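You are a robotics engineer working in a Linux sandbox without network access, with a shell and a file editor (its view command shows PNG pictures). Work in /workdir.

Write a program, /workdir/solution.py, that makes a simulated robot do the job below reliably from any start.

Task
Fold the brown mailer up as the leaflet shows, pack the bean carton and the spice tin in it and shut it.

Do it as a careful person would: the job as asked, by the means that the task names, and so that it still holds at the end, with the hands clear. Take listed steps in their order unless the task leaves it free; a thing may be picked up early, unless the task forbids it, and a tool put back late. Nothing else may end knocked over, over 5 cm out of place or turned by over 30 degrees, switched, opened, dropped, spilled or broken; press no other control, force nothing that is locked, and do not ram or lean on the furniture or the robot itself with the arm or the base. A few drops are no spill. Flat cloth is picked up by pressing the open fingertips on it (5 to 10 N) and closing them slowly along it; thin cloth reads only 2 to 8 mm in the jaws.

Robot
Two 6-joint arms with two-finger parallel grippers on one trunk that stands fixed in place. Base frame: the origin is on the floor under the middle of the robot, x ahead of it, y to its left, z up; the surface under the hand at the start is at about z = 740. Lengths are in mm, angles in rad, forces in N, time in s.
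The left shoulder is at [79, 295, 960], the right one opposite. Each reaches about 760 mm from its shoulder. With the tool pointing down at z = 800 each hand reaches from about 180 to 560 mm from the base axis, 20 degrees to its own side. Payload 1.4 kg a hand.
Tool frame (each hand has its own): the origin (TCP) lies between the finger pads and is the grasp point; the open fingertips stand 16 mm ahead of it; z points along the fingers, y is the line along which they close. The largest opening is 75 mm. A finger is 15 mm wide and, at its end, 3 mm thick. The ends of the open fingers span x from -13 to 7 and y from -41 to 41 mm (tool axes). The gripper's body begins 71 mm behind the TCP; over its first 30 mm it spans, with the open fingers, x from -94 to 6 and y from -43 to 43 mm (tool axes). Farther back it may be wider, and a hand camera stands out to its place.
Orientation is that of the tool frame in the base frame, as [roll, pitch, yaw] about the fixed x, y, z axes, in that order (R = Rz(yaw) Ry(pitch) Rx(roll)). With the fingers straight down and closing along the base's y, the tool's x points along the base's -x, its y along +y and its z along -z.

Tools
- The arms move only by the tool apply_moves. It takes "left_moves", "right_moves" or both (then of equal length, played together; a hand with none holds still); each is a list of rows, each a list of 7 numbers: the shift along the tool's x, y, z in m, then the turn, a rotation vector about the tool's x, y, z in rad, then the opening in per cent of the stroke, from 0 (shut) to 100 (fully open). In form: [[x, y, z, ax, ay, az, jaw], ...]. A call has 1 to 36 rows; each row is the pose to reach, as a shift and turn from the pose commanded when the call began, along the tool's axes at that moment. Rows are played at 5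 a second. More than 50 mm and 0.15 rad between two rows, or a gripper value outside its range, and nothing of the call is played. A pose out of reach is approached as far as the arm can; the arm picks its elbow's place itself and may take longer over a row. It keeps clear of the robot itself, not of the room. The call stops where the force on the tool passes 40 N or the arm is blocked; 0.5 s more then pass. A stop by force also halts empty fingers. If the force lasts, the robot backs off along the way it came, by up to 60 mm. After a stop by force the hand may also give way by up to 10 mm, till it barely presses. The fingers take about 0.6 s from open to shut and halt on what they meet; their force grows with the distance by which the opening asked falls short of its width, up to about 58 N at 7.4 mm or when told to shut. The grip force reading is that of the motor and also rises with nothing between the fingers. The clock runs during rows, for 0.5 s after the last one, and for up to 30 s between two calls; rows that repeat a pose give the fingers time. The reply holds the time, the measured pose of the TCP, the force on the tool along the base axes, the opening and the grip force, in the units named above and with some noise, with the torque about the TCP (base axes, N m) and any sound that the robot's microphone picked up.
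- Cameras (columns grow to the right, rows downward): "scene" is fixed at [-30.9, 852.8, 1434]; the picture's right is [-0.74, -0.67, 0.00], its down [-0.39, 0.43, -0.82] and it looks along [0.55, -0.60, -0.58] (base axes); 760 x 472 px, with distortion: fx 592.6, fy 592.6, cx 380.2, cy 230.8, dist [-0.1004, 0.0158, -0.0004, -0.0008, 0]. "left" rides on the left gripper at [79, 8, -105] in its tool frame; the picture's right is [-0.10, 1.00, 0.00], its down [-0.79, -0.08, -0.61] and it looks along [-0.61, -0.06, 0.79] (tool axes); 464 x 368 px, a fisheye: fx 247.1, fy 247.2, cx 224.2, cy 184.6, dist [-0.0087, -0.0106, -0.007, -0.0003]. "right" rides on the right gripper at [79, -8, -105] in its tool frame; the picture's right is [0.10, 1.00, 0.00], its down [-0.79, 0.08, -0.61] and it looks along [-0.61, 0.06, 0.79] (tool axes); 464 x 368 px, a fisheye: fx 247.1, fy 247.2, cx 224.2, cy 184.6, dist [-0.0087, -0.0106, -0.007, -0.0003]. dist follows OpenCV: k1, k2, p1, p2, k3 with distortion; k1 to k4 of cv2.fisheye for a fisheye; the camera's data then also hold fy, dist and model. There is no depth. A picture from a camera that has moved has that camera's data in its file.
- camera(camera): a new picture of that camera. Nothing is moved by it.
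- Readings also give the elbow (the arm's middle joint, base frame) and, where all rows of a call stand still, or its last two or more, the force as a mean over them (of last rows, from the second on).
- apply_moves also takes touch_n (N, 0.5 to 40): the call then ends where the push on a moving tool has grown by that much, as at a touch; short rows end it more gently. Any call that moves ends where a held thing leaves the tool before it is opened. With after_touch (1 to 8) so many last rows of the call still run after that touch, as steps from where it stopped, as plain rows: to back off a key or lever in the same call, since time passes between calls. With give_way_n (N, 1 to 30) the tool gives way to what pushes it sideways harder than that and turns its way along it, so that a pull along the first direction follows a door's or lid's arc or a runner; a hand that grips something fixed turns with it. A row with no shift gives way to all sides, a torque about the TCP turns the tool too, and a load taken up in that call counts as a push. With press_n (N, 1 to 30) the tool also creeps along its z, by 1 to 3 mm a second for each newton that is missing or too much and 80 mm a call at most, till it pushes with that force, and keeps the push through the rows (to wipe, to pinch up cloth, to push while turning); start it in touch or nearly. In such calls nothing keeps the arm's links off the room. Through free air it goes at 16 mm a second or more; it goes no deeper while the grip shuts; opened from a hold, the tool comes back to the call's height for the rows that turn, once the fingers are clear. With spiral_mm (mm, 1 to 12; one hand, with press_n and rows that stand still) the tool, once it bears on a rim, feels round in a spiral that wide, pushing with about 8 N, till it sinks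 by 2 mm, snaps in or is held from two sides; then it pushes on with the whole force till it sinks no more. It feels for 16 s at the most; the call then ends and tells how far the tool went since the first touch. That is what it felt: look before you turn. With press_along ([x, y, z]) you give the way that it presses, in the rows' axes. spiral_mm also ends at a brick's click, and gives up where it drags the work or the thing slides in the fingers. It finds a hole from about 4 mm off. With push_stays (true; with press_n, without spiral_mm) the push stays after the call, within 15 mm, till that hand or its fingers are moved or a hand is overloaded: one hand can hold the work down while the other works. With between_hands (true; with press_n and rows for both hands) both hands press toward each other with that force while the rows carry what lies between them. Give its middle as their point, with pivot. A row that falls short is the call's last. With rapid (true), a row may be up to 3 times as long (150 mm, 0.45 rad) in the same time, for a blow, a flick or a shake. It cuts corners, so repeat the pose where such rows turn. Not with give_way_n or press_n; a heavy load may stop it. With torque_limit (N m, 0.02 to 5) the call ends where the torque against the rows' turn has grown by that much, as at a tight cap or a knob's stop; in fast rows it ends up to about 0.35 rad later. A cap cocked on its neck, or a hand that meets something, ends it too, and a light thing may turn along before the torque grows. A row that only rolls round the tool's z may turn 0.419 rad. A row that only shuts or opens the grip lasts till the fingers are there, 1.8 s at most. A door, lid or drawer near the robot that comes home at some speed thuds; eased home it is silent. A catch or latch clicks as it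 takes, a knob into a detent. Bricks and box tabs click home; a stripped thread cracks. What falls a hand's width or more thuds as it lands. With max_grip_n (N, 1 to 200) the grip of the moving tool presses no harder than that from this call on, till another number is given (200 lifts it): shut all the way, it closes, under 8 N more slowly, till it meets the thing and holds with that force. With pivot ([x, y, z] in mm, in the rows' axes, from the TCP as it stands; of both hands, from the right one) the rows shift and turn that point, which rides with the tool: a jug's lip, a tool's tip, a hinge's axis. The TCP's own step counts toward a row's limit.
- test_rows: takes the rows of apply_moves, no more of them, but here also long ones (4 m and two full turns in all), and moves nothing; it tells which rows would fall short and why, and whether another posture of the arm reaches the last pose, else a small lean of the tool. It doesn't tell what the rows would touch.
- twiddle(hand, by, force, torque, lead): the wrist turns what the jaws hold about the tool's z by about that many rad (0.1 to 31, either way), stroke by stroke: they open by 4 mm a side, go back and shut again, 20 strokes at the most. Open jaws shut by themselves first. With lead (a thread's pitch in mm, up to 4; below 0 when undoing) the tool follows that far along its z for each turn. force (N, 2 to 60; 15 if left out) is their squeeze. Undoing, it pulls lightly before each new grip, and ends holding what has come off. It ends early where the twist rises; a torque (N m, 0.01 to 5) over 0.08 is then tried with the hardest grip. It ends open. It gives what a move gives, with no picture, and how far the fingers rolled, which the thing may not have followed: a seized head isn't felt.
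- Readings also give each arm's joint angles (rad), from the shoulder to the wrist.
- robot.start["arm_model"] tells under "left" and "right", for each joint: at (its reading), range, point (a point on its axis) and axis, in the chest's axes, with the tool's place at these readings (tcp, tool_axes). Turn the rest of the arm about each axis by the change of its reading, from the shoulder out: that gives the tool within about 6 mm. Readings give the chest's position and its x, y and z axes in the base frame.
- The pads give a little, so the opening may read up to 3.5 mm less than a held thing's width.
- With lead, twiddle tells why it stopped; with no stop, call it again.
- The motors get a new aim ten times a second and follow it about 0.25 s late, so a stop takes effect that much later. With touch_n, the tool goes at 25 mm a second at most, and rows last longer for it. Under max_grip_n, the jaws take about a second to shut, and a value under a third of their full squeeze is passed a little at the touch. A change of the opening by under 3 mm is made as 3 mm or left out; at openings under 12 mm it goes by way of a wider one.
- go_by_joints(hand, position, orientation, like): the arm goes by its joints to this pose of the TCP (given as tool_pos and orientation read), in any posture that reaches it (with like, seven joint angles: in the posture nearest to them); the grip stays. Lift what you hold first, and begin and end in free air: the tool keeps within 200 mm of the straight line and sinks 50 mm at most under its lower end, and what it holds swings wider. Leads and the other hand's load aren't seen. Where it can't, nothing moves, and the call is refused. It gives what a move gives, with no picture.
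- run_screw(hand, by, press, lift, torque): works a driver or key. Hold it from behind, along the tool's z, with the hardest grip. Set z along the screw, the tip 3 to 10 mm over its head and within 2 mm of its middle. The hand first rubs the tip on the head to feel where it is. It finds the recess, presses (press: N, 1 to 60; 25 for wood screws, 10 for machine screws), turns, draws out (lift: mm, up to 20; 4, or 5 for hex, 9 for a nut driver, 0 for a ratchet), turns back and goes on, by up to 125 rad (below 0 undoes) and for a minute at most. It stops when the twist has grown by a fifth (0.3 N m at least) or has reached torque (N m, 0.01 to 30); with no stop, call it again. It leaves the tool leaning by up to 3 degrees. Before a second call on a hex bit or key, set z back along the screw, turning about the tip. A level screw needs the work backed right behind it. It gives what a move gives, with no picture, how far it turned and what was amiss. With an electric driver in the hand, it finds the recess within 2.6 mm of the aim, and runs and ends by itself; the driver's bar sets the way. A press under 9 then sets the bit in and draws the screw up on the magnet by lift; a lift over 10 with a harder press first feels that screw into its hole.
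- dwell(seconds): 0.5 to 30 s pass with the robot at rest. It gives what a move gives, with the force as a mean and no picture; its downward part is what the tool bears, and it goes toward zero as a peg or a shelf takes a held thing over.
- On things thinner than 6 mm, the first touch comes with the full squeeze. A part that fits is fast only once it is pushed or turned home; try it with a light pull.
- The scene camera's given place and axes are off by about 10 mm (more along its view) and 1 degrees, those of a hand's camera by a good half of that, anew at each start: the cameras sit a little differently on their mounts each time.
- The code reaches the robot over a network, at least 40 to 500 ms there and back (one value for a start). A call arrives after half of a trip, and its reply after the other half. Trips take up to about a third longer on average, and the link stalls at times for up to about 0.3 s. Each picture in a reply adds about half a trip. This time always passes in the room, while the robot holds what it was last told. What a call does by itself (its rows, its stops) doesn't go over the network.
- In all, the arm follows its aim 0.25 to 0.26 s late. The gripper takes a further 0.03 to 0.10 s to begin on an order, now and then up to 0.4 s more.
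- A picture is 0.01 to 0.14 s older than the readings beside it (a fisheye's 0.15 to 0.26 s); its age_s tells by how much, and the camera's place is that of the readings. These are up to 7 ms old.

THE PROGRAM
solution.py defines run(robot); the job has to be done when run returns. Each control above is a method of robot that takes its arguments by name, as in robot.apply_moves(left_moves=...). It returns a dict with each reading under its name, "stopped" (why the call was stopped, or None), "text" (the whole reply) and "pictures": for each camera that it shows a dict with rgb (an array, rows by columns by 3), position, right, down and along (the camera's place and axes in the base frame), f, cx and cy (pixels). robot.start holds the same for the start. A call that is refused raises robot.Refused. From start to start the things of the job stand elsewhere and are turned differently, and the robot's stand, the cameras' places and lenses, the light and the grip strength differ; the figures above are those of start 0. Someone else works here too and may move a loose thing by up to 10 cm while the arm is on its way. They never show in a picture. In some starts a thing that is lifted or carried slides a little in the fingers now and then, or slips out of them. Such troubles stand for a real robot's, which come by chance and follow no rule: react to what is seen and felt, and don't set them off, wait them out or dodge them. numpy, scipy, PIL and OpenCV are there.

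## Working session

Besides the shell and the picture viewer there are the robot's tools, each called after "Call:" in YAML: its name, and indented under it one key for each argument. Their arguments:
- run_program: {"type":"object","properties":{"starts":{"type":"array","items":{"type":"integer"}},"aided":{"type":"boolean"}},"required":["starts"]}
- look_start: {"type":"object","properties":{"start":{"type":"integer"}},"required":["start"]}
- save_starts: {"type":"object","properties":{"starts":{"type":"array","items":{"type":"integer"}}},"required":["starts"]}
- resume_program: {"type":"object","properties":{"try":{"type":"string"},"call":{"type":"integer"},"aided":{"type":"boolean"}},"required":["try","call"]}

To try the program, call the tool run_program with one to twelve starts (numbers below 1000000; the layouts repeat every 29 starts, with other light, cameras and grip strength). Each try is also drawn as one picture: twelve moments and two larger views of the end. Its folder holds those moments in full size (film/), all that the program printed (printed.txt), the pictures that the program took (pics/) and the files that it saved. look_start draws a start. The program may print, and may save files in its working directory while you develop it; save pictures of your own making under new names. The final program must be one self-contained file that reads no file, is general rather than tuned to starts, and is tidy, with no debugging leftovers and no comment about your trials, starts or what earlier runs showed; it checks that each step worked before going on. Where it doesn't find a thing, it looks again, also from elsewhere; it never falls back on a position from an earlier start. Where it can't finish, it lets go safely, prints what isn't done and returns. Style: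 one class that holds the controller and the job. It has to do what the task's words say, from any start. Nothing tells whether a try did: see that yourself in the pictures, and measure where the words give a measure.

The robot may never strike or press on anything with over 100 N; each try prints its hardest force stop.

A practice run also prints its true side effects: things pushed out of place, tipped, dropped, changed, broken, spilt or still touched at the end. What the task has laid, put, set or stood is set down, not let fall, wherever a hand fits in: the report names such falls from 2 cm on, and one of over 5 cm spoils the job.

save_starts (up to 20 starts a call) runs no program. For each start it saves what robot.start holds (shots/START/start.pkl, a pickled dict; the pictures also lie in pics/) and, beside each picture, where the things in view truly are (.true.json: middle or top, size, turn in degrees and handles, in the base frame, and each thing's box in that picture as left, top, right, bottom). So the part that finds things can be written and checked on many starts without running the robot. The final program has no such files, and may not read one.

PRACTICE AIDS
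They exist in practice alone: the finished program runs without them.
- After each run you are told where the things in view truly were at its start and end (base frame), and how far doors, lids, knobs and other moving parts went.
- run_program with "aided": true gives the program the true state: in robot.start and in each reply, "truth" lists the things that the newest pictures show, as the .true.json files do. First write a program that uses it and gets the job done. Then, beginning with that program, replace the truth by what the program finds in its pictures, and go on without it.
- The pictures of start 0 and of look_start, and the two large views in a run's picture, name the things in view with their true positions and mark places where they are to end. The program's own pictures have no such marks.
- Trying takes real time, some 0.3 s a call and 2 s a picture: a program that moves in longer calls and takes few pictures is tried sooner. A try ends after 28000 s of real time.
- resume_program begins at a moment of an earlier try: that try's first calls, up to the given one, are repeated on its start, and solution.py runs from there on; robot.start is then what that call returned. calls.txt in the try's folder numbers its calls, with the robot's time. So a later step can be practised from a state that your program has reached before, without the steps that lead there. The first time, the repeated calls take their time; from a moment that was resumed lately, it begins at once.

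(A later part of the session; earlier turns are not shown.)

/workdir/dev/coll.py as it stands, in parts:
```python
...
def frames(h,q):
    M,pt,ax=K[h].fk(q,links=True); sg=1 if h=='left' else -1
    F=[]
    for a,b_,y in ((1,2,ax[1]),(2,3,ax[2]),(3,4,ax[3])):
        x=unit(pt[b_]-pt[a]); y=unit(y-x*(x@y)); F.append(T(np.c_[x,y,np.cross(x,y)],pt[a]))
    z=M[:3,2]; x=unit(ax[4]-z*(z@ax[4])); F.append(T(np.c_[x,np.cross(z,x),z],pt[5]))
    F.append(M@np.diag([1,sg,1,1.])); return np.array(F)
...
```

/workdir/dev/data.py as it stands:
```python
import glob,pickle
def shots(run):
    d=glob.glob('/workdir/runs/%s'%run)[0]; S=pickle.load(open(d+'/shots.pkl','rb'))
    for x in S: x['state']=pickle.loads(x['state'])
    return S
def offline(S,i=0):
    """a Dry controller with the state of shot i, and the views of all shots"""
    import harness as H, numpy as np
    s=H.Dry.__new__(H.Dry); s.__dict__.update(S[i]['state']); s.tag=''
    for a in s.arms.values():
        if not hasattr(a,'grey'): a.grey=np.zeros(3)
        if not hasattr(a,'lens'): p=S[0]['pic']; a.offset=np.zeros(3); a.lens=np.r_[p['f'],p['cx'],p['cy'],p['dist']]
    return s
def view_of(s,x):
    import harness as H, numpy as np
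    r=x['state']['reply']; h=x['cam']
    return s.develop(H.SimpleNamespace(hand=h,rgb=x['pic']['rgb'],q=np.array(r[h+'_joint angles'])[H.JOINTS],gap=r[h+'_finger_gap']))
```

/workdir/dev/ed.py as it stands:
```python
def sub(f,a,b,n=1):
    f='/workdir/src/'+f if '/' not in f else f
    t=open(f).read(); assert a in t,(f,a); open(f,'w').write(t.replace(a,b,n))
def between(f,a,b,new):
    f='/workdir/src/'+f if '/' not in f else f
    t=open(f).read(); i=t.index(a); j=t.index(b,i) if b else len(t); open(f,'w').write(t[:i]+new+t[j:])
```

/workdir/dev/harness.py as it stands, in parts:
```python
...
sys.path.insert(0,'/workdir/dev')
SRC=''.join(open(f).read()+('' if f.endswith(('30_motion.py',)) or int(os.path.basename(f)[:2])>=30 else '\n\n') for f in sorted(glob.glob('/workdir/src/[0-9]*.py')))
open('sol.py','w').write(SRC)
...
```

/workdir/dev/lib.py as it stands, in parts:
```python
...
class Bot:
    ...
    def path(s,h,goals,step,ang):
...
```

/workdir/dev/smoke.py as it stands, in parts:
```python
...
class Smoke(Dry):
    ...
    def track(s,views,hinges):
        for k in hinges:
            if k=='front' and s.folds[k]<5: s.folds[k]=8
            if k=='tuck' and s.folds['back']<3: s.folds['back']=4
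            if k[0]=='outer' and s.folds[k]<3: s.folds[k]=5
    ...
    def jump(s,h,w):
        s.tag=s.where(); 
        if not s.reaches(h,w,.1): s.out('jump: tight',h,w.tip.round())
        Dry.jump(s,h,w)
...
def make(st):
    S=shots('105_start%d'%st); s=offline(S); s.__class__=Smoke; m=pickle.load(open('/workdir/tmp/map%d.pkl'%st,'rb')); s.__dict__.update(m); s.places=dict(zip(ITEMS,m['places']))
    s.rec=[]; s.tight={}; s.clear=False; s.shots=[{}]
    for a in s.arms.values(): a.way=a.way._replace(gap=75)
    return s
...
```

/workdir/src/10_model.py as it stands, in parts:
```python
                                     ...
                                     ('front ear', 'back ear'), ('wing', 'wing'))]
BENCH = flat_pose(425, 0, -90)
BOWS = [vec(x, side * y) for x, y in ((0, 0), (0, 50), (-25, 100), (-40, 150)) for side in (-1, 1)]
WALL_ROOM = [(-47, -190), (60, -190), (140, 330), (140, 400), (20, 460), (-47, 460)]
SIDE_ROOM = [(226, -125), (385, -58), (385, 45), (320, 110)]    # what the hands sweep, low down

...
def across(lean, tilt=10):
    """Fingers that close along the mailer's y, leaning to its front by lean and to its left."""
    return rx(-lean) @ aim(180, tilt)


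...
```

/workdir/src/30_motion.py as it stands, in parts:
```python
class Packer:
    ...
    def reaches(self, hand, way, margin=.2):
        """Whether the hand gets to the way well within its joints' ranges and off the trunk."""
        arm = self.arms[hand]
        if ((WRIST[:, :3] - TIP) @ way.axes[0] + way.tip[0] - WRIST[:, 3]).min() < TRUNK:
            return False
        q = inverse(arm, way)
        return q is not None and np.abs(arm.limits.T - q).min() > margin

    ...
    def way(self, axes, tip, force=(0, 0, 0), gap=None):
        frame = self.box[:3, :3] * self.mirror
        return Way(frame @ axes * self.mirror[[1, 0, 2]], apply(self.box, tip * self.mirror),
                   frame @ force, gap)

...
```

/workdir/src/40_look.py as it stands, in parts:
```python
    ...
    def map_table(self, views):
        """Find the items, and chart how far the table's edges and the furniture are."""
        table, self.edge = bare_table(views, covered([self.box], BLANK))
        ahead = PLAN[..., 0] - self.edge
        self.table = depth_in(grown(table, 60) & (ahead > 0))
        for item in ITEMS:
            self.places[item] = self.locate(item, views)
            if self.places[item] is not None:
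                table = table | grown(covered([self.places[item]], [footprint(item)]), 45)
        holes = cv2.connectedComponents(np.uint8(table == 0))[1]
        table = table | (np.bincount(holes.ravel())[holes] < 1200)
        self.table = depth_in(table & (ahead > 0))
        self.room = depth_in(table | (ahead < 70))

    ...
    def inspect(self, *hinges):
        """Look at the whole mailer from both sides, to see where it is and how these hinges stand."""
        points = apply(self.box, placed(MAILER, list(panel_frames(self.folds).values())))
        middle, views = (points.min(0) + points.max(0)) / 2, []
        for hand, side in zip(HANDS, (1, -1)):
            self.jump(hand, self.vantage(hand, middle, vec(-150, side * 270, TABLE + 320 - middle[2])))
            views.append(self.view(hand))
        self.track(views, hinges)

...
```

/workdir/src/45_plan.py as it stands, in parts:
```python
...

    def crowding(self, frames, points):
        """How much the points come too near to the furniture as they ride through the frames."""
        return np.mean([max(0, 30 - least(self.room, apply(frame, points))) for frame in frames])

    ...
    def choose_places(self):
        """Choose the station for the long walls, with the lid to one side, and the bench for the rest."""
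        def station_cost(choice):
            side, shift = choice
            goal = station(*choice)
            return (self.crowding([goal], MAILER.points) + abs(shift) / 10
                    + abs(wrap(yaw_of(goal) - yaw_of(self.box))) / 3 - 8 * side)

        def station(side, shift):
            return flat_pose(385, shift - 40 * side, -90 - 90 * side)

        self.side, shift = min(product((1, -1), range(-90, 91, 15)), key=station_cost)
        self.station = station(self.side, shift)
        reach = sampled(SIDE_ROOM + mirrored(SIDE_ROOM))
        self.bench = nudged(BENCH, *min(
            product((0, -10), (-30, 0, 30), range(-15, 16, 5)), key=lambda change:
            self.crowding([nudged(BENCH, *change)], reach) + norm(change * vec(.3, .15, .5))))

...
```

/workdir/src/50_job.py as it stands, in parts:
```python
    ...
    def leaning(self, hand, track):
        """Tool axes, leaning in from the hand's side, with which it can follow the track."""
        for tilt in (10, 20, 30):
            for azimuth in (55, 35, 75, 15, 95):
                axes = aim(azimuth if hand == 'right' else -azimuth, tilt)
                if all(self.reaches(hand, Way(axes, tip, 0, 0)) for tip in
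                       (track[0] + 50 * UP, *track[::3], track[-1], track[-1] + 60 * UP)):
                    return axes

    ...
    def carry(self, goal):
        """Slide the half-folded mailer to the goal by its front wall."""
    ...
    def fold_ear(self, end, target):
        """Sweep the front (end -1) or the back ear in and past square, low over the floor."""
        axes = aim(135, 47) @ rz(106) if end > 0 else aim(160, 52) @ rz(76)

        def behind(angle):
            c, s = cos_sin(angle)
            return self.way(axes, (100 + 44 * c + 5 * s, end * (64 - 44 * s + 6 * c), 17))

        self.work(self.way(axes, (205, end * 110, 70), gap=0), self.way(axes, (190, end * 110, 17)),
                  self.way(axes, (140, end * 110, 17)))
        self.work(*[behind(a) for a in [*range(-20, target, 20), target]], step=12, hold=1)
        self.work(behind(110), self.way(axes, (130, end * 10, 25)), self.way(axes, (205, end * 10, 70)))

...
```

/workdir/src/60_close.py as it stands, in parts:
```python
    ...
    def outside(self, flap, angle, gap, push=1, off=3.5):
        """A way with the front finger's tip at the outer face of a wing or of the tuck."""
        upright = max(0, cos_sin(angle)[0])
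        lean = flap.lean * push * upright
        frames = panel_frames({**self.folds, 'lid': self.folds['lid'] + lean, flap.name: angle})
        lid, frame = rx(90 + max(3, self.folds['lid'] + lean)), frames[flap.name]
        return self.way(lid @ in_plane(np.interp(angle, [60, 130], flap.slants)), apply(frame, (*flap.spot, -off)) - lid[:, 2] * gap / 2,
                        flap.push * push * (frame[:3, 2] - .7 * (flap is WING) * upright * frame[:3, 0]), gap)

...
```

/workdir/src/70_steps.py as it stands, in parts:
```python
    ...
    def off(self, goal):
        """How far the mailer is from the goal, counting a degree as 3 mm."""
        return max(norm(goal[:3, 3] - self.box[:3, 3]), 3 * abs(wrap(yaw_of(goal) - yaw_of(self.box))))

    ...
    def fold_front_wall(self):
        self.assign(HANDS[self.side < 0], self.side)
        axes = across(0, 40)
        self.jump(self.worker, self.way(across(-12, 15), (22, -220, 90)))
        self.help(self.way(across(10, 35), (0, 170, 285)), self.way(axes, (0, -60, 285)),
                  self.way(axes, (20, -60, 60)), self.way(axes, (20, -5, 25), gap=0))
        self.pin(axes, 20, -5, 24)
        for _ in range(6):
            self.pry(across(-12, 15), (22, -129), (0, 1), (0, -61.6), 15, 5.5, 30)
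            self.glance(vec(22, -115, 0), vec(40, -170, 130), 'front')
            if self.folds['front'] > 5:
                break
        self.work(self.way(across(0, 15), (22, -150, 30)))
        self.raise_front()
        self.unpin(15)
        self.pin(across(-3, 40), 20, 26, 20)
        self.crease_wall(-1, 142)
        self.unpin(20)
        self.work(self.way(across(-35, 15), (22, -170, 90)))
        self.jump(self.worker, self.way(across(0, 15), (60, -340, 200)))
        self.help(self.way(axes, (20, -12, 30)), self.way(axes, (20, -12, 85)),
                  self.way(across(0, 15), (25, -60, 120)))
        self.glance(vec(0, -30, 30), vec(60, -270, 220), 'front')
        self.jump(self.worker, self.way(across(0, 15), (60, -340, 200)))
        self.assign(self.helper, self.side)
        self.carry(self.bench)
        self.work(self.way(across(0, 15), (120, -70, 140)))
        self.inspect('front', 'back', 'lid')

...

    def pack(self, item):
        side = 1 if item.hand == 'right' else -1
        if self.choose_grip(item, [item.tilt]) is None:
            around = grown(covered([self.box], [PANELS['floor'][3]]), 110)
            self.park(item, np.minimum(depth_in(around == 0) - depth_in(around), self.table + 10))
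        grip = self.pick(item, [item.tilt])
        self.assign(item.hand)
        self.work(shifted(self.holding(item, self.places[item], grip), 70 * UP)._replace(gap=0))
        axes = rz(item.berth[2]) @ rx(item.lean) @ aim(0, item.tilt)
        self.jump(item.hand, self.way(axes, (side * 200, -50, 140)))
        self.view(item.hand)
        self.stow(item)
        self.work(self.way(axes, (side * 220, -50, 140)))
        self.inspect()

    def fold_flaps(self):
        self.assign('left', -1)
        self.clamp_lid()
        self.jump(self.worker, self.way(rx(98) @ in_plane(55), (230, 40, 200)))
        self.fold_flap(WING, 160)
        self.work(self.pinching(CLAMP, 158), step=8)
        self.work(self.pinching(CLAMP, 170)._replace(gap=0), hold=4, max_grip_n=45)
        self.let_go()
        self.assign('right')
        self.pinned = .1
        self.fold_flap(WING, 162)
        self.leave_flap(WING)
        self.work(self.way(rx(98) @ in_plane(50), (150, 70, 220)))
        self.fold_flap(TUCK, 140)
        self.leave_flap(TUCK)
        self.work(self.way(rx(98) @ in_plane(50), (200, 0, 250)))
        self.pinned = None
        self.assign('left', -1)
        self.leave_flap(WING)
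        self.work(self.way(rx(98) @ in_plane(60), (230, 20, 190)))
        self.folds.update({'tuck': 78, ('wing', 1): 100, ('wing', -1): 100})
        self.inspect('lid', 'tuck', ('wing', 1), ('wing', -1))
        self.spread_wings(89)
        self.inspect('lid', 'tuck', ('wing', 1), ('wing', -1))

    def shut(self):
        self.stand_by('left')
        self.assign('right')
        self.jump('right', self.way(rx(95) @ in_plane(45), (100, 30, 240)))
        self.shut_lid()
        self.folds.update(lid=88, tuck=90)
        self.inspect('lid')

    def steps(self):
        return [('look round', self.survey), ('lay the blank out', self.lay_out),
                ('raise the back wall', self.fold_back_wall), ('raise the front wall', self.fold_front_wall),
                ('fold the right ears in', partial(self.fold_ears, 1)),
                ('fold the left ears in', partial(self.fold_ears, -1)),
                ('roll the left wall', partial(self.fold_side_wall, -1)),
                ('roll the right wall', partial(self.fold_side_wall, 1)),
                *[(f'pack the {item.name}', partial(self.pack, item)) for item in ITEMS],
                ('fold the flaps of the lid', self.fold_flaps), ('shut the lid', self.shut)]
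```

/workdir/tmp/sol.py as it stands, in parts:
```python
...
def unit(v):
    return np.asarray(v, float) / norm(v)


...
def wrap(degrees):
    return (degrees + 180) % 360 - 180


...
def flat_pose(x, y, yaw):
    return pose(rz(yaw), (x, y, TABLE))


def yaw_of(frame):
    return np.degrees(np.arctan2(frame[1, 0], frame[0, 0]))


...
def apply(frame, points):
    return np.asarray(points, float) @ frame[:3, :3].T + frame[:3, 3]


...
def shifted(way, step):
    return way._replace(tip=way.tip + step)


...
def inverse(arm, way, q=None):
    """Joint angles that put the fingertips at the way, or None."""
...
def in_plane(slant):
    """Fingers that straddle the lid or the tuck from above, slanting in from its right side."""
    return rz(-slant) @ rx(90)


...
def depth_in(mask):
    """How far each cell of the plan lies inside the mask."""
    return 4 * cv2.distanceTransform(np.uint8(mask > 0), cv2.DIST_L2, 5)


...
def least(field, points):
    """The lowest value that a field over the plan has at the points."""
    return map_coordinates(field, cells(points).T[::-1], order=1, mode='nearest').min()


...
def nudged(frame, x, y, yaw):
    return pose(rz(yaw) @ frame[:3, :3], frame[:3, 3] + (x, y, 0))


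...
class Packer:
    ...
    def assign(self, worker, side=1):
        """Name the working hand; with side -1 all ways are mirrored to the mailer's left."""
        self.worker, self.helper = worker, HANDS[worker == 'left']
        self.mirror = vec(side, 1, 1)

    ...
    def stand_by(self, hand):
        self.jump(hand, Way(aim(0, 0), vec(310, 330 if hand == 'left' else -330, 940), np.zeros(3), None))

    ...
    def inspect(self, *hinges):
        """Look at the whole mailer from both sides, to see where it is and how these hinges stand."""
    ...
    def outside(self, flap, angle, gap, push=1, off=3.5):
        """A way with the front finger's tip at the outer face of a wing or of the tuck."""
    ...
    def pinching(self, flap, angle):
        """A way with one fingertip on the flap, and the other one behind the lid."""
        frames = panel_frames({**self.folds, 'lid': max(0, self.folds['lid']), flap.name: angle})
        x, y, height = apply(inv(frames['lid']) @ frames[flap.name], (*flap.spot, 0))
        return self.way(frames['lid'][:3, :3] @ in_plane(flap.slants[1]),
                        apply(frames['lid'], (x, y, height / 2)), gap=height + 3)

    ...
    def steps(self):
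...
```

```bash
cd /workdir; python3 - <<'E'
import sys; sys.path.insert(0,'dev')
from ed import *
sub('50_job.py',"(track[0] + 50 * UP, *track[::3], track[-1], track[-1] + 60 * UP)","(track[0] + 60 * UP, track[-1] + 60 * UP, track[-1], *track[::3])")
sub('30_motion.py','''        q = inverse(arm, way)
        return q is not None''','''        q = inverse(arm, shifted(way, 12 * unit(way.tip - arm.points[1])))
        return q is not None''')
E
cat > dev/env.py <<'E'
"""env.py STAGE 'xs' 'ys' 'yaws' : reach envelope"""
import sys; sys.path.insert(0,'/workdir/dev')
from smoke import *
import traceback
def state(s,i):
    f=s.folds
    if i>2: f['back']=81
    if i>3: f['front']=80
    if i>5: f.update({(e,k):84 for e in('front ear','back ear') for k in(1,-1)})
    if i>7: f.update({(e,k):90 for e in('outer','ridge','inner','front ear','back ear') for k in(1,-1)},front=89,back=89,lid=6)
    if i>10: f.update({'tuck':78,('wing',1):90,('wing',-1):90})
def trial(base,i,x,y,yaw,clear=False):
    s=copy.copy(base); s.arms=copy.deepcopy(base.arms); s.folds=dict(base.folds); s.tight={}; s.places=dict(base.places); s.said=set()
    s.box=flat_pose(x,y,yaw); s.side=1 if yaw<-90 else -1; s.bench=BENCH; state(s,i); s.clear=clear
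    if not clear: s.out=lambda *a,**k:0
    for h in HANDS: s.stand_by(h)
    if i==3: s.inspect(); s.tight={}
    try: s.steps()[i][1](); o=''
    except Snag as e: o='SNAG '+' '.join('%s:%d'%(t.name,t.lineno) for t in traceback.extract_tb(e.__traceback__)[1:] if t.name not in('play','work','help','command','jump'))
    return o+' '+' '.join('%s %s %d;'%(*k,v) for k,v in s.tight.items())
def nominal():
    b=make(15)
    for a in b.arms.values(): a.shift=a.offset=np.zeros(3)
    return b
if __name__=='__main__':
    b=nominal()
    for i in eval(sys.argv[1]):
        for p in eval(sys.argv[2]): print(i,p,trial(b,i,*p,clear=len(sys.argv)>3))
E
cd tmp; python3 ../dev/env.py '[2,3]' '[(365,-40,-180),(385,-40,-180),(405,-40,-180),(425,-40,-180),(385,-100,-180),(385,20,-180),(385,-40,-170),(385,-40,-190)]';  python3 ../dev/env.py '[5,6,9,10,11]' '[(385,0,-90),(405,0,-90),(425,0,-90),(445,0,-90),(465,0,-90),(425,0,-80),(425,0,-100),(425,40,-90),(425,-40,-90)]'
```

```text
2 (365, -40, -180)  inspect:879 trunk 172;
2 (385, -40, -180)  
2 (405, -40, -180)  
2 (425, -40, -180)  
2 (385, -100, -180)  
2 (385, 20, -180)  
2 (385, -40, -170)  
2 (385, -40, -190)  glance:870 trunk 151; raise_back:1068 trunk 152; raise_back:1069 trunk 161; raise_back:1070 trunk 162; raise_back:1076 trunk 173;
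3 (365, -40, -180)  fold_front_wall:1377 trunk 174; pin:752 trunk 174; pin:753 trunk 174; pry:1010 trunk 174; pry:1011 trunk 174; pry:1012 trunk 174; pry:1014 trunk 174; pry:1023 trunk 174; pry:1025 trunk 174; fold_front_wall:1385 trunk 174; raise_front:1090 trunk 174; raise_front:1091 trunk 174; press_wall:19 trunk 174; press_wall:1052 trunk 174; press_wall:1055 trunk 174; unpin:762 trunk 174; crease_wall:1061 trunk 174; fold_front_wall:1392 trunk 171; fold_front_wall:1393 trunk 174; fold_front_wall:1396 trunk 171;
3 (385, -40, -180)  
3 (405, -40, -180)  
3 (425, -40, -180)  
3 (385, -100, -180)  
3 (385, 20, -180)  
3 (385, -40, -170)  fold_front_wall:1392 trunk 135; fold_front_wall:1396 trunk 135;
3 (385, -40, -190)  
5 (385, 0, -90)  fold_ear:1119 trunk 140; fold_ear:1121 trunk 148;
5 (405, 0, -90)  fold_ear:1119 trunk 160; fold_ear:1121 trunk 168;
5 (425, 0, -90)  
5 (445, 0, -90)  
5 (465, 0, -90)  
5 (425, 0, -80)  fold_ear:1119 trunk 133; fold_ear:1121 trunk 152;
5 (425, 0, -100)  
5 (425, 40, -90)  
5 (425, -40, -90)  
6 (385, 0, -90)  
6 (405, 0, -90)  
6 (425, 0, -90)  
6 (445, 0, -90)  
6 (465, 0, -90)  
6 (425, 0, -80)  
6 (425, 0, -100)  
6 (425, 40, -90)  
6 (425, -40, -90)  
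9 (385, 0, -90)  
9 (405, 0, -90)  
9 (425, 0, -90)  
9 (445, 0, -90)  
9 (465, 0, -90)  
9 (425, 0, -80)  
9 (425, 0, -100)  
9 (425, 40, -90)  
9 (425, -40, -90)  
10 (385, 0, -90)  spread_wings:1300 trunk 149; spread_wings:1301 trunk 149; spread_wings:1304 trunk 149;
10 (405, 0, -90)  spread_wings:1300 trunk 169; spread_wings:1301 trunk 169; spread_wings:1304 trunk 169;
10 (425, 0, -90)  
10 (445, 0, -90)  
10 (465, 0, -90) SNAG fold_flaps:1466 fold_flap:1259 
10 (425, 0, -80) SNAG fold_flaps:1466 fold_flap:1259 clamp_lid:1277 J4 4; clamp_lid:1278 J4 4; let_go:1238 J4 2; fold_flap:1259 J4 2;
10 (425, 0, -100) SNAG fold_flaps:1456 
10 (425, 40, -90) SNAG fold_flaps:1472 fold_flaps:1456 J6 5; fold_flaps:1472 J6 5;
10 (425, -40, -90)  
11 (385, 0, -90)  
11 (405, 0, -90)  
11 (425, 0, -90)  
11 (445, 0, -90)  
11 (465, 0, -90)  
11 (425, 0, -80)  
11 (425, 0, -100)  
11 (425, 40, -90)  
11 (425, -40, -90)  
```

```bash
cd /workdir/tmp; cat > k10.py <<'E'
import sys; sys.path.insert(0,'/workdir/dev')
from env import *
s=nominal(); state(s,10); s.assign('right')
PS=[(x,y,yaw) for x,y,yaw in((435,0,-90),(455,0,-90),(415,0,-90),(435,30,-90),(435,-30,-90),(435,0,-83),(435,0,-97))]
def marg(fn):
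    o=[]
    for p in PS:
        s.box=flat_pose(*p); w=fn(); q=inverse(s.arms['right'],w)
        if q is None: o.append('  X  '); continue
        m=np.abs(s.arms['right'].limits.T-q).min(0); tr=((WRIST[:,:3]-TIP)@w.axes[0]+w.tip[0]-WRIST[:,3]).min()
        o.append('J%d %2.0f'%(m.argmin()+1,np.degrees(m.min())) if tr>174 else 'tr%3.0f'%tr)
    return ' '.join(o)
for r in (95,100,105,110):
  for sl in (35,45,55,65):
    print('transit',r,sl,marg(lambda:s.way(rx(r)@in_plane(sl),(230,20,190))),'| tuck',marg(lambda:s.way(rx(r)@in_plane(sl),(60,90,270))))
for a in (0,40,80,120):
    print('wing',a,marg(lambda:s.outside(WING,a,np.interp(a,[30,80],[0,62]))),'| tuck',marg(lambda:s.outside(TUCK,a,np.interp(a,[30,80],[0,62]))))
print('pinch',marg(lambda:s.pinching(WING,160)),'|',marg(lambda:s.pinching(TUCK,140)),'| clamp',marg(lambda:s.pinching(CLAMP,170)))
c=lambda f,d: (lambda w:shifted(w,-d*w.axes[:,2]))(s.outside(f,0,0,0,25))
print('clear',marg(lambda:c(WING,50)),'|',marg(lambda:c(TUCK,50)))
E
python3 k10.py; sed -n 1,200p ../runs/10[0-2]*/trace.txt | grep -n "clamp_lid" | head
```

```text
transit 95 35 J4 23 J4 21 J4 24 J4 26 J4 19 J4 13 J4 31 | tuck   X     X   J4  1   X     X     X   J4  7
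transit 95 45 J4 21 J4 19 J4 22 J4 26 J4 15 J4  8 J4 31 | tuck J4  8   X   J4 16   X   J4  7   X   J4 23
transit 95 55 J6 15 J4 14 J6 14 J6 22 J6  7 J4  1 J6 26 | tuck J4 22 J4 13 J4 27 J4 25 J4 17   X   J4 36
transit 95 65 J6  3 J6  4 J6  1 J6 12   X     X   J6 16 | tuck J5 26 J5 26 J5 27 J5 28 J5 25 J4  9 J5 30
transit 100 35 J6 29 J4 28 J6 29 J4 34 J6 23 J6 21 J4 38 | tuck J4  8   X   J4 16   X   J4 10   X   J4 20
transit 100 45 J6 23 J6 23 J6 22 J6 29 J6 16 J6 13 J6 33 | tuck J4 21 J4 13 J4 26 J4 22 J4 19   X   J4 32
transit 100 55 J6 14 J6 15 J6 13 J6 22 J6  6 J6  4 J6 26 | tuck J4 31 J4 26 J4 35 J4 34 J4 27 J4 14 J5 42
transit 100 65 J6  1 J6  3 J6  0 J6 12   X     X   J6 15 | tuck J5 27 J5 27 J5 28 J5 30 J5 26 J4 21 J5 32
transit 105 35 J6 29 J6 29 J6 29 J6 35 J6 23 J6 20 J6 38 | tuck J4 22 J4 15 J4 26 J4 21 J4 22 J4 11 J4 29
transit 105 45 J6 23 J6 23 J6 22 J6 29 J6 16 J6 13 J6 33 | tuck J4 31 J4 27 J4 35 J4 32 J4 29 J4 20 J4 40
transit 105 55 J6 14 J6 15 J6 13 J6 22 J6  5 J6  3 J6 26 | tuck J5 39 J4 36 J5 40 J5 42 J4 36 J4 26 J5 44
transit 105 65 J6  0 J6  2   X   J6 11   X     X   J6 15 | tuck J5 29 J5 28 J5 29 J5 31 J5 26 J5 25 J5 33
transit 110 35 J6 29 J6 29 J6 29 J6 35 J6 23 J6 20 J6 38 | tuck J4 32 J4 28 J4 35 J4 32 J4 32 J4 25 J4 38
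transit 110 45 J6 22 J6 23 J6 22 J6 29 J6 15 J6 13 J6 33 | tuck J4 40 J4 37 J4 43 J4 41 J4 38 J4 31 J4 47
transit 110 55 J6 13 J6 14 J6 12 J6 22 J6  5 J6  2 J6 26 | tuck J5 41 J5 40 J5 41 J5 43 J5 39 J4 36 J5 46
transit 110 65   X   J6  1   X   J6 11   X     X   J6 15 | tuck J5 30 J5 29 J5 30 J5 32 J5 27 J5 26 J5 35
wing 0 J5 35 J5 35 J5 35 J5 37 J6 32 J6 27 J5 39 | tuck J4 45 J4 43 J4 48 J4 47 J4 43 J4 37 J4 52
wing 40 J5 35 J5 35 J5 36 J5 37 J6 34 J6 29 J5 39 | tuck J4 48 J4 46 J4 51 J4 50 J4 46 J4 41 J4 55
wing 80 J5 30 J5 30 J5 31 J5 32 J5 29 J5 28 J5 34 | tuck J4 46 J4 43 J4 49 J4 47 J4 44 J4 37 J4 53
wing 120 J5 22 J5 21 J5 22 J5 24 J5 20 J5 19 J5 26 | tuck J4 49 J4 46 J5 50 J4 51 J4 47 J4 40 J5 54
pinch J5 20 J5 20 J5 21 J5 23 J5 18 J5 17 J5 25 | J5 49 J4 48 J5 50 J5 51 J5 48 J4 42 J5 53 | clamp J5 19 J5 19 J5 19 J5 21 J5 17 J5 16 J5 23
clear J6 29 J4 28 J6 29 J5 34 J6 22 J4 14 J5 34 | J4 17 J4 10 J4 22 J4 19 J4 15   X   J4 28
```

```bash
cd /workdir; python3 - <<'E'
import sys; sys.path.insert(0,'dev')
from ed import *
sub('10_model.py',"BENCH = flat_pose(425, 0, -90)","BENCH = flat_pose(435, 0, -90)")
sub('10_model.py',"(385, 45), (320, 110)]","(385, 45), (305, 95)]")
sub('45_plan.py',"flat_pose(385, shift","flat_pose(405, shift")
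sub('45_plan.py',"def crowding(self, frames, points):","def crowding(self, frames, points, margin=30):")
sub('45_plan.py',"max(0, 30 - least(self.room, apply(frame, points)))","max(0, margin - least(self.room, apply(frame, points)))")
sub('45_plan.py','''product((0, -10), (-30, 0, 30), range(-15, 16, 5)), key=lambda change:
            self.crowding([nudged(BENCH, *change)], reach) + norm(change * vec(.3, .15, .5))))''','''product((0, -5), range(-90, 91, 30), (-3, 0, 3)), key=lambda change:
            self.crowding([nudged(BENCH, *change)], reach, 10) + norm(change * vec(.3, .1, .5))))''')
sub('40_look.py',"self.room = depth_in(table | (ahead < 70))","self.room = depth_in(table | (ahead < 70)) - depth_in((table == 0) & (ahead >= 70))")
sub('40_look.py',"vec(-150, side * 270, TABLE + 320 - middle[2])","vec(max(-150, 270 - middle[0]), side * 270, TABLE + 320 - middle[2])")
sub('50_job.py',"self.way(axes, (205, end * 110, 70), gap=0), self.way(axes, (190, end * 110, 17)),\n                  self.way(axes, (140, end * 110, 17))","self.way(axes, (205, end * 100, 70), gap=0), self.way(axes, (185, end * 100, 17)),\n                  self.way(axes, (140, end * 100, 17))")
sub('60_close.py',"lid, frame = rx(90 + max(3, self.folds['lid'] + lean)), frames[flap.name]","lid, frame = rx(90 + max(3, self.folds['lid']) + 9 * upright), frames[flap.name]")
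for a,b in (("rx(98) @ in_plane(55), (230, 40, 200)","rx(105) @ in_plane(45), (230, 40, 200)"),("rx(98) @ in_plane(50), (150, 70, 220)","rx(105) @ in_plane(45), (150, 70, 220)"),("rx(98) @ in_plane(50), (200, 0, 250)","rx(105) @ in_plane(45), (200, 0, 250)"),("rx(98) @ in_plane(60), (230, 20, 190)","rx(105) @ in_plane(45), (230, 20, 200)"),("rx(95) @ in_plane(45), (100, 30, 240)","rx(102) @ in_plane(45), (100, 30, 240)")):
    sub('70_steps.py',a,b)
sub('70_steps.py',"    def pack(self, item):",'''    def centre(self):
        """Bring the open box to where both hands have the most room round its lid."""
        self.assign('right')
        for _ in range(2):
            if self.off(BENCH) > 18:
                self.jump('right', self.way(across(0, 15), (60, -70, 140)))
                self.carry(BENCH)
                self.inspect()

    def pack(self, item):''')
sub('70_steps.py',"                *[(f'pack","                ('set the box straight', self.centre),\n                *[(f'pack")
sub('70_steps.py',"< 25:\n                return","< 22:\n                return")
t=open('dev/env.py').read().replace('if i>10','if i>11'); open('dev/env.py','w').write(t)
E
cd tmp; python3 v13.py 1 4 34 7 42 15 17 21 24 26 27 16 >/dev/null; python3 v15.py 1 4 34 7 42 15 17 21 24 26 27 16;  python3 ../dev/smoke.py 1 7 4 ; python3 ../dev/smoke.py 15 c | cut -c1-200
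```

```text
 1 (498 -113 6) S(405 -50 0) Y(435 0 -90)[True, True] >(405 -50 -0) 0.4s
 4 (308 -57 -136) S(405 -115 -180) Y(430 -90 -87)[True, True] >(363 -171 -169) >(384 -143 -174) the fingers find no hold on the blank 9.8s
34 (338 -138 -113) S(405 -100 -180) Y(435 0 -90)[True, False] >(385 -151 -160) >(401 -110 -176) >(401 -110 -176) >(401 -110 -176) >(401 -110 -176) 10.1s
 7 (433 -119 38) S(405 25 0) Y(435 0 -90)[True, True] >(405 25 -0) 0.7s
42 (451 -58 146) S(405 -40 -180) Y(435 0 -90)[True, True] >(405 -40 180) 2.4s
15 (433 -170 -79) S(405 -70 -180) Y(435 0 -90)[True, True] >(405 -70 -180) 1.1s
17 (470 -206 -112) S(405 -40 -180) Y(435 0 -90)[True, True] >(405 -40 180) 1.1s
21 (307 -118 -77) S(405 -40 -180) Y(435 0 -87)[True, True] >(337 -135 -109) >(405 -40 -180) 3.6s
24 (530 114 140) S(405 -40 -180) Y(435 0 -90)[True, True] >(405 -40 180) 0.7s
26 (469 -80 156) S(405 -40 -180) Y(435 0 -90)[True, True] >(405 -40 -180) 1.1s
27 (464 -163 -89) S(405 -40 -180) Y(435 0 -90)[True, True] >(405 -40 -180) 3.8s
16 (412 1 154) S(405 -40 -180) Y(435 0 -90)[True, True] >(405 -40 180) 1.2s
1 raise the front wall SNAG a pose is out of reach [('fold_front_wall', 1377), ('help', 722), ('play', 74), ('play', 655)]
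1 calls 344 
7 calls 406 
inspect:879 jump: tight right [ 300. -414.  979.]
4 lay the blank out SNAG the fingers find no hold on the blank []
4 raise the back wall SNAG a pose is out of reach [('fold_back_wall', 1366), ('raise_back', 1068), ('work', 719), ('play', 74), ('play', 655)]
fold_front_wall:1392 jump: tight left [291. 190. 940.]
fold_front_wall:1396 jump: tight left [291. 190. 940.]
4 calls 394 inspect:879 J4 2; fold_front_wall:1392 trunk 164; fold_front_wall:1396 trunk 164;
slide:987      ! r near-robot 164@[  7 -154  0.]
slide:993      ! r near-robot 162@[122 137 60.]
press_wall:1055      ! r body-lid -1@[ 0 25 44.] r cam-lid -18@[ 0 33 50.] r mot-lid -31@[ 0 33 50.] r mot-tuck -28@[ 0 25 44.] r wrist-tuck -24@[ 0 33 50.] r cam-wingR -14@[ 0 33 50.] r cam-tuck 1@[ 
crease_wall:1061      ! r body-tuck -0@[ 0 50 57.] r mot-tuck -31@[ 0 28 47.] r cam-wingR -16@[ 0 37 52.] r cam-tuck 2@[ 0 37 52.]
press_wall:19      ! r cam-lid 4@[ 0 22 40.] r mot-lid -15@[ 0 22 40.] r mot-tuck -20@[ 0 22 40.] r wrist-tuck -13@[ 0 22 40.]
press_wall:1052      ! r mot-lid -26@[ 0 27 46.] r wrist-tuck -18@[ 0 27 46.] r cam-lid -8@[ 0 27 46.] r cam-wingR -5@[ 0 27 46.]
press_wall:1052      ! r cam-lid -1@[ 0 24 43.] r mot-lid -19@[ 0 24 43.] r mot-tuck -26@[ 0 24 43.] r wrist-tuck -15@[ 0 24 43.] r cam-wingR 3@[ 0 24 43.]
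press_wall:1052      ! r mot-lid -7@[ 0 19 38.] r mot-tuck -12@[ 0 19 38.] r wrist-tuck -8@[ 0 19 38.]
press_wall:1052      ! r mot-lid 2@[ 0 15 33.] r mot-tuck -0@[ 0 15 33.] r wrist-tuck -2@[ 0 15 33.]
press_wall:1055      ! r mot-lid -30@[ 0 26 45.] r wrist-tuck -26@[ 0 26 45.] r cam-wingR -15@[ 0 26 45.]
press_wall:1052      ! l body-front 3@[ 22 -15 32.]
carry:1106      ! r cam-wingR -18@[ 52 -17 44.]
fold_ear:1121      ! r body-fearR 2@[ 62 -40 17.]
fold_ear:1121      ! l body-fearL 2@[-62 -40 17.]
roll_side:1154      ! l cam-front 1@[-100  28  5.] l cam-fearL 2@[-100  28  5.]
roll_side:1154      ! l cam-front -1@[-100  28  2.] l cam-fearL -0@[-100  28  2.]
roll_side:1154      ! l cam-front -3@[-100  28  -1.] l body-fearL 1@[-100  28  1.] l cam-fearL -2@[-100  28  -1.]
roll_side:1154      ! l cam-front -5@[-100  28  -4.] l cam-fearL -4@[-100  28  -4.]
pin:753      ! l body-topL 0@[-42 -8  3.] l body-innerL 1@[-42 -8  3.]
roll_side:1154      ! r body-fearR 3@[100 28  9.]
roll_side:1154      ! r body-fearR 1@[100 28  5.]
roll_side:1154      ! r cam-front 4@[100 28 -1.]
roll_side:1154      ! r cam-front 2@[100 28 -4.] r body-fearR 0@[100 28 -4.] r cam-fearR 2@[100 28 -4.]
fold_flap:1261      ! l body-wingL 4@[-74 57 123.]
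fold_flap:1264      ! l body-wingL -1@[-68 51 122.]
fold_flaps:1467      ! l body-wingL -0@[-59 58 125.]
fold_flaps:1468      ! l body-wingL 3@[-70 62 134.]
fold_flap:1261      ! r body-wingR 4@[ 74 57 123.]
fold_flap:1264      ! r body-wingR -1@[ 68 51 122.]
leave_flap:1268      ! r body-wingR 2@[ 71 55 123.]
fold_flap:1261      ! r body-tuck 1@[ 30 53 171.]
fold_flap:1264      ! r mot-tuck 3@[ 30 49 154.]
leave_flap:1268      ! l body-wingL 2@[-71 55 123.]
shut_lid:1329      ! r body-tuck 2@[ 0 -14 122.]
15 calls 411 
```

```bash
cd /workdir; python3 - <<'E'
import sys; sys.path.insert(0,'dev')
from ed import *
between('45_plan.py','        def station_cost','        reach = sampled','''        def station(side, x, shift):
            return flat_pose(x, shift - 40 * side, -90 - 90 * side)

        def cost(choice):
            side, x, shift = choice
            goal = station(*choice)
            return (self.crowding([goal], MAILER.points, 22) + abs(shift) / 7 + (405 - x) / 3
                    + abs(wrap(yaw_of(goal) - yaw_of(self.box))) / 3 - 8 * side)

        choice = min(product((1, -1), (405, 395, 385), range(-90, 91, 15)), key=cost)
        self.side, self.station = choice[0], station(*choice)
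''')
sub('45_plan.py',"def crowding(self, frames, points, margin=30)","def crowding(self, frames, points, margin=20)")
sub('45_plan.py',"MAILER.points, 22)","MAILER.points)")
sub('70_steps.py','''self.way(across(10, 35), (0, 170, 285)), self.way(axes, (0, -60, 285)),
                  self.way(axes, (20, -60, 60))''','''self.way(across(10, 35), (25, 170, 285)), self.way(axes, (25, -15, 285)),
                  self.way(axes, (20, -15, 60))''')
sub('70_steps.py',"(60, -340, 200)","(10, -320, 200)",2)
E
cd tmp; python3 v15.py 1 4 34 7 42 15 17 21 24 26 27 16;  python3 ../dev/smoke.py 1 4 34
```

```text
 1 (498 -113 6) S(405 -35 0) Y(435 0 -90)[True, True] >(405 -35 -0) 0.5s
 4 (308 -57 -136) S(405 -100 -180) Y(430 -90 -87)[True, True] >(381 -124 -169) >(397 -108 -176) >(397 -108 -176) >(397 -108 -176) >(397 -108 -176) 11.1s
34 (338 -138 -113) S(405 -85 -180) Y(435 0 -90)[True, False] >(405 -85 180) 3.9s
 7 (433 -119 38) S(395 40 0) Y(435 0 -90)[True, True] >(395 40 -0) 0.7s
42 (451 -58 146) S(405 -40 -180) Y(435 0 -90)[True, True] >(405 -40 180) 2.6s
15 (433 -170 -79) S(405 -40 -180) Y(435 0 -90)[True, True] >(405 -40 -180) 1.0s
17 (470 -206 -112) S(405 -40 -180) Y(435 0 -90)[True, True] >(405 -40 180) 1.2s
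21 (307 -118 -77) S(405 -40 -180) Y(435 0 -87)[True, True] >(337 -94 -109) >(405 -40 -180) 3.9s
24 (530 114 140) S(405 -40 -180) Y(435 0 -90)[True, True] >(405 -40 180) 0.7s
26 (469 -80 156) S(405 -40 -180) Y(435 0 -90)[True, True] >(405 -40 -180) 1.1s
27 (464 -163 -89) S(405 -40 -180) Y(435 0 -90)[True, True] >(405 -40 -180) 4.3s
16 (412 1 154) S(405 -40 -180) Y(435 0 -90)[True, True] >(405 -40 180) 1.3s
1 calls 392 
4 calls 420 
34 calls 408 
```

Call:
run_program:
  starts: [12,7,13]
  aided: true

```text
start 12: the program ran to its end; ended at 159 s after 115 calls; force stops 1, the hardest at 48 N; side effects: none; picture: runs/107_start12/film.png
truly, at the start (base frame, mm): brown mailer middle [376.0, -12.0, 741.0], turned -94.0 degrees; bean carton middle [499.0, 350.0, 751.0], turned -21.0 degrees; brown mailer inside top [380.0, -13.0, 743.0], turned -94.0 degrees; spice tin middle [559.0, -252.0, 749.0], turned -167.0 degrees; brown mailer right inner wall middle [361.0, -223.0, 741.0], turned to 0.0 degrees (shut 90.0, open 0.0); brown mailer right wall top middle [364.0, -187.0, 741.0], turned to 0.0 degrees (shut 90.0, open 0.0); brown mailer right outer wall middle [367.0, -149.0, 741.0], turned to 0.0 degrees (shut 90.0, open 0.0); brown mailer right front ear middle [273.0, -133.0, 741.0], turned to -0.0 degrees (shut 90.0, open 0.0); brown mailer left inner wall middle [391.0, 199.0, 741.0], turned to 0.0 degrees (shut 90.0, open 0.0); brown mailer right back ear middle [461.0, -146.0, 741.0], turned to 0.0 degrees (shut 90.0, open 0.0); brown mailer left wall top middle [388.0, 162.0, 741.0], turned to 0.0 degrees (shut 90.0, open 0.0); brown mailer left front ear middle [291.0, 122.0, 741.0], turned to -0.0 degrees (shut 90.0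, open 0.0)
truly, at the end (base frame, mm): brown mailer middle [376.0, -12.0, 741.0], turned -94.0 degrees; bean carton middle [560.0, 408.0, 751.0], turned -51.0 degrees; brown mailer inside top [380.0, -13.0, 743.0], turned -94.0 degrees; spice tin middle [559.0, -409.0, 749.0], turned -137.0 degrees; brown mailer right back ear middle [461.0, -146.0, 741.0], turned to 0.0 degrees (shut 90.0, open 0.0); brown mailer left front ear middle [291.0, 122.0, 741.0], turned to -0.0 degrees (shut 90.0, open 0.0); brown mailer right lid wing middle [557.0, -143.0, 741.0], turned to 0.0 degrees (shut 90.0, open 0.0); brown mailer left wall top middle [388.0, 162.0, 741.0], turned to 0.0 degrees (shut 90.0, open 0.0); brown mailer left inner wall middle [391.0, 199.0, 741.0], turned to 0.0 degrees (shut 90.0, open 0.0); brown mailer left outer wall middle [386.0, 125.0, 741.0], turned to 0.0 degrees (shut 90.0, open 0.0); brown mailer right outer wall middle [367.0, -149.0, 741.0], turned to 0.0 degrees (shut 90.0, open 0.0); brown mailer right wall top middle [364.0, -187.0, 741.0], turned to 0.0 degrees (shut 90.0, open 0.0); brown mailer back wall middle [472.0, -19.0, 741.0], turned to -0.0 degrees (shut 90.0, open 0.0); brown mailer lid middle [565.0, -25.0, 741.0], turned to -0.0 degrees (shut 90.0, open 0.0); brown mailer right inner wall middle [361.0, -223.0, 741.0], turned to 0.0 degrees (shut 90.0, open 0.0); brown mailer front wall middle [281.0, -6.0, 741.0], turned to 0.0 degrees (shut 90.0, open 0.0)
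truly, parts that move: brown mailer right inner wall turns from 90 (shut) to 0 (open) degrees: 0 at the start, 0 to 0 on the way, 0 at the end; brown mailer right wall top turns from 90 (shut) to 0 (open) degrees: 0 at the start, 0 to 0 on the way, 0 at the end; brown mailer right outer wall turns from 90 (shut) to 0 (open) degrees: 0 at the start, 0 to 0 on the way, 0 at the end; brown mailer right front ear turns from 90 (shut) to 0 (open) degrees: -0 at the start, -0 to -0 on the way, -0 at the end; brown mailer left inner wall turns from 90 (shut) to 0 (open) degrees: 0 at the start, 0 to 0 on the way, 0 at the end; brown mailer right back ear turns from 90 (shut) to 0 (open) degrees: 0 at the start, 0 to 0 on the way, 0 at the end; brown mailer left wall top turns from 90 (shut) to 0 (open) degrees: 0 at the start, 0 to 0 on the way, 0 at the end; brown mailer left front ear turns from 90 (shut) to 0 (open) degrees: -0 at the start, -0 to -0 on the way, -0 at the end
SNAG stopped in row 2 (left hand): the force on the tool passed its limit at 48 N (the readings are from after the stop); the commanded pose is now the measured one
[('lay_out', 1353), ('slide', 987), ('play', 74), ('play', 660), ('send', 690)]
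[115] end | 376 -12 741 -94 
0:0 1:57

start 7: the program ran to its end; ended at 496 s after 305 calls; force stops 0; side effects: none; picture: runs/107_start7/film.png
truly, at the start (base frame, mm): brown mailer middle [434.0, -118.0, 741.0], turned 38.0 degrees; bean carton middle [415.0, 255.0, 751.0], turned -23.0 degrees; brown mailer inside top [432.0, -114.0, 743.0], turned 38.0 degrees; spice tin middle [481.0, -424.0, 749.0], turned 86.0 degrees; brown mailer lid middle [318.0, 32.0, 741.0], turned to -0.0 degrees (shut 90.0, open 0.0); brown mailer tuck flap middle [262.0, 103.0, 741.0], turned to -0.0 degrees (shut 90.0, open 0.0); brown mailer left lid wing middle [225.0, -40.0, 741.0], turned to 0.0 degrees (shut 90.0, open 0.0); brown mailer back wall middle [375.0, -42.0, 741.0], turned to -0.0 degrees (shut 90.0, open 0.0); brown mailer right lid wing middle [410.0, 104.0, 741.0], turned to 0.0 degrees (shut 90.0, open 0.0); brown mailer left back ear middle [276.0, -122.0, 741.0], turned to 0.0 degrees (shut 90.0, open 0.0); brown mailer right back ear middle [477.0, 35.0, 741.0], turned to 0.0 degrees (shut 90.0, open 0.0); brown mailer left outer wall middle [326.0, -202.0, 741.0], turned to 0.0 degrees (shut 90.0, open 0.0); brown mailer left wall top middle [296.0, -225.0, 741.0], turned to 0.0 degrees (shut 90.0, open 0.0); brown mailer right outer wall middle [543.0, -33.0, 741.0], turned to 0.0 degrees (shut 90.0, open 0.0); brown mailer left inner wall middle [267.0, -248.0, 741.0], turned to 0.0 degrees (shut 90.0, open 0.0); brown mailer left front ear middle [392.0, -270.0, 741.0], turned to -0.0 degrees (shut 90.0, open 0.0)
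truly, at the end (base frame, mm): brown mailer middle [408.0, 97.0, 741.0], turned 11.0 degrees; bean carton middle [554.0, 411.0, 751.0], turned -53.0 degrees; brown mailer inside top [408.0, 101.0, 743.0], turned 11.0 degrees; spice tin middle [478.0, -466.0, 749.0], turned 86.0 degrees; brown mailer front wall middle [427.0, 3.0, 742.0], turned to 0.0 degrees (shut 90.0, open 0.0); brown mailer lid middle [396.0, 161.0, 865.0], turned to 29.1 degrees (shut 90.0, open 0.0); brown mailer tuck flap middle [400.0, 139.0, 953.0], turned to 1.1 degrees (shut 90.0, open 0.0); brown mailer left front ear middle [301.0, -20.0, 742.0], turned to 0.5 degrees (shut 90.0, open 0.0); brown mailer left lid wing middle [280.0, 138.0, 866.0], turned to -0.0 degrees (shut 90.0, open 0.0); brown mailer back wall middle [395.0, 166.0, 774.0], turned to 74.6 degrees (shut 90.0, open 0.0); brown mailer left outer wall middle [273.0, 70.0, 742.0], turned to 0.0 degrees (shut 90.0, open 0.0); brown mailer left back ear middle [269.0, 142.0, 773.0], turned to -2.2 degrees (shut 90.0, open 0.0); brown mailer left wall top middle [237.0, 63.0, 742.0], turned to 0.0 degrees (shut 90.0, open 0.0); brown mailer right lid wing middle [511.0, 184.0, 866.0], turned to -0.0 degrees (shut 90.0, open 0.0); brown mailer right front ear middle [552.0, 29.0, 742.0], turned to 0.1 degrees (shut 90.0, open 0.0); brown mailer left inner wall middle [201.0, 56.0, 742.0], turned to -0.0 degrees (shut 90.0, open 0.0)
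truly, parts that move: brown mailer lid turns from 90 (shut) to 0 (open) degrees: -0 at the start, -0 to 39.7 on the way, 29.1 at the end; brown mailer tuck flap turns from 90 (shut) to 0 (open) degrees: -0 at the start, -0 to 6.1 on the way, 1.1 at the end; brown mailer left lid wing turns from 90 (shut) to 0 (open) degrees: 0 at the start, 0 to 0 on the way, -0 at the end; brown mailer back wall turns from 90 (shut) to 0 (open) degrees: -0 at the start, -0 to 142.3 on the way, 74.6 at the end; brown mailer right lid wing turns from 90 (shut) to 0 (open) degrees: 0 at the start, -0.1 to 0 on the way, -0 at the end; brown mailer left back ear turns from 90 (shut) to 0 (open) degrees: 0 at the start, -15.2 to 0 on the way, -2.2 at the end; brown mailer right back ear turns from 90 (shut) to 0 (open) degrees: 0 at the start, -15.2 to 0 on the way, -2.2 at the end; brown mailer left outer wall turns from 90 (shut) to 0 (open) degrees: 0 at the start, 0 to 0.1 on the way, 0 at the end
CRASH Refused('it found no way there; nothing moved') [('do', 103), ('fold_front_wall', 1395), ('glance', 870), ('jump', 80), ('jump', 701), ('call', 30), ('call', 595), ('call', 67), ('_answer', 53)]
[305] end | 408 97 741 11 lid=29 tuck=1 back=75 bearL=-2 bearR=-2
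0:0 1:57 2:130 3:194

start 13: the program ran to its end; ended at 363 s after 233 calls; force stops 1, the hardest at 40 N; side effects: sampler is still touched; sampler front is still touched; picture: runs/107_start13/film.png
truly, at the start (base frame, mm): brown mailer middle [454.0, -59.0, 741.0], turned 146.0 degrees; bean carton middle [461.0, 280.0, 751.0], turned 44.0 degrees; brown mailer inside top [451.0, -63.0, 743.0], turned 146.0 degrees; spice tin middle [470.0, -418.0, 749.0], turned -92.0 degrees; brown mailer right inner wall middle [278.0, 58.0, 741.0], turned to 0.0 degrees (shut 90.0, open 0.0); brown mailer right wall top middle [308.0, 38.0, 741.0], turned to 0.0 degrees (shut 90.0, open 0.0); brown mailer right outer wall middle [339.0, 17.0, 741.0], turned to -0.0 degrees (shut 90.0, open 0.0); brown mailer right back ear middle [295.0, -67.0, 741.0], turned to 0.0 degrees (shut 90.0, open 0.0); brown mailer right front ear middle [400.0, 90.0, 741.0], turned to -0.0 degrees (shut 90.0, open 0.0); brown mailer right lid wing middle [250.0, -152.0, 741.0], turned to 0.0 degrees (shut 90.0, open 0.0); brown mailer tuck flap middle [298.0, -292.0, 741.0], turned to -0.0 degrees (shut 90.0, open 0.0); brown mailer back wall middle [400.0, -139.0, 741.0], turned to -0.0 degrees (shut 90.0, open 0.0); brown mailer front wall middle [507.0, 20.0, 741.0], turned to 0.0 degrees (shut 90.0, open 0.0); brown mailer lid middle [348.0, -217.0, 741.0], turned to -0.0 degrees (shut 90.0, open 0.0); brown mailer left lid wing middle [446.0, -283.0, 741.0], turned to 0.0 degrees (shut 90.0, open 0.0); brown mailer left outer wall middle [568.0, -136.0, 741.0], turned to 0.0 degrees (shut 90.0, open 0.0)
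truly, at the end (base frame, mm): brown mailer middle [406.0, -65.0, 741.0], turned 179.0 degrees; bean carton middle [560.0, 378.0, 751.0], turned -47.0 degrees; brown mailer inside top [406.0, -69.0, 743.0], turned 179.0 degrees; spice tin middle [527.0, -436.0, 749.0], turned -121.0 degrees; brown mailer front wall middle [408.0, 30.0, 741.0], turned to 0.0 degrees (shut 90.0, open 0.0); brown mailer right front ear middle [281.0, 32.0, 742.0], turned to 0.0 degrees (shut 90.0, open 0.0); brown mailer right outer wall middle [269.0, -62.0, 742.0], turned to 0.0 degrees (shut 90.0, open 0.0); brown mailer back wall middle [405.0, -132.0, 775.0], turned to 80.6 degrees (shut 90.0, open 0.0); brown mailer right back ear middle [278.0, -133.0, 773.0], turned to -7.4 degrees (shut 90.0, open 0.0); brown mailer right wall top middle [232.0, -61.0, 741.0], turned to -0.9 degrees (shut 90.0, open 0.0); brown mailer lid middle [405.0, -118.0, 865.0], turned to 28.9 degrees (shut 90.0, open 0.0); brown mailer right lid wing middle [288.0, -115.0, 866.0], turned to -0.0 degrees (shut 90.0, open 0.0); brown mailer left front ear middle [536.0, 26.0, 742.0], turned to 0.0 degrees (shut 90.0, open 0.0); brown mailer right inner wall middle [195.0, -60.0, 740.0], turned to -1.0 degrees (shut 90.0, open 0.0); brown mailer left outer wall middle [544.0, -68.0, 742.0], turned to 0.0 degrees (shut 90.0, open 0.0); brown mailer left back ear middle [532.0, -138.0, 773.0], turned to -7.4 degrees (shut 90.0, open 0.0)
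truly, parts that move: brown mailer right inner wall turns from 90 (shut) to 0 (open) degrees: 0 at the start, -1.3 to 0 on the way, -1 at the end; brown mailer right wall top turns from 90 (shut) to 0 (open) degrees: 0 at the start, -1.3 to 0 on the way, -0.9 at the end; brown mailer right outer wall turns from 90 (shut) to 0 (open) degrees: -0 at the start, -2.9 to 0.1 on the way, 0 at the end; brown mailer right back ear turns from 90 (shut) to 0 (open) degrees: 0 at the start, -22.1 to 0 on the way, -7.4 at the end; brown mailer right front ear turns from 90 (shut) to 0 (open) degrees: -0 at the start, -3.1 to 0.1 on the way, 0 at the end; brown mailer right lid wing turns from 90 (shut) to 0 (open) degrees: 0 at the start, 0 to 0 on the way, -0 at the end; brown mailer tuck flap turns from 90 (shut) to 0 (open) degrees: -0 at the start, -0 to 6.6 on the way, 0.5 at the end; brown mailer back wall turns from 90 (shut) to 0 (open) degrees: -0 at the start, -0.4 to 144.9 on the way, 80.6 at the end
SNAG stopped in row 7 (right hand): the force on the tool passed its limit at 40 N (the readings are from after the stop); the commanded pose is now the measured one
[('fold_front_wall', 1381), ('pry', 1014), ('work', 719), ('play', 74), ('play', 660), ('send', 690)]
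[233] end | 406 -65 741 179 bearR=-7 back=81 lid=29 wingL=1 bearL=-7
0:0 1:57 2:128 3:180
```

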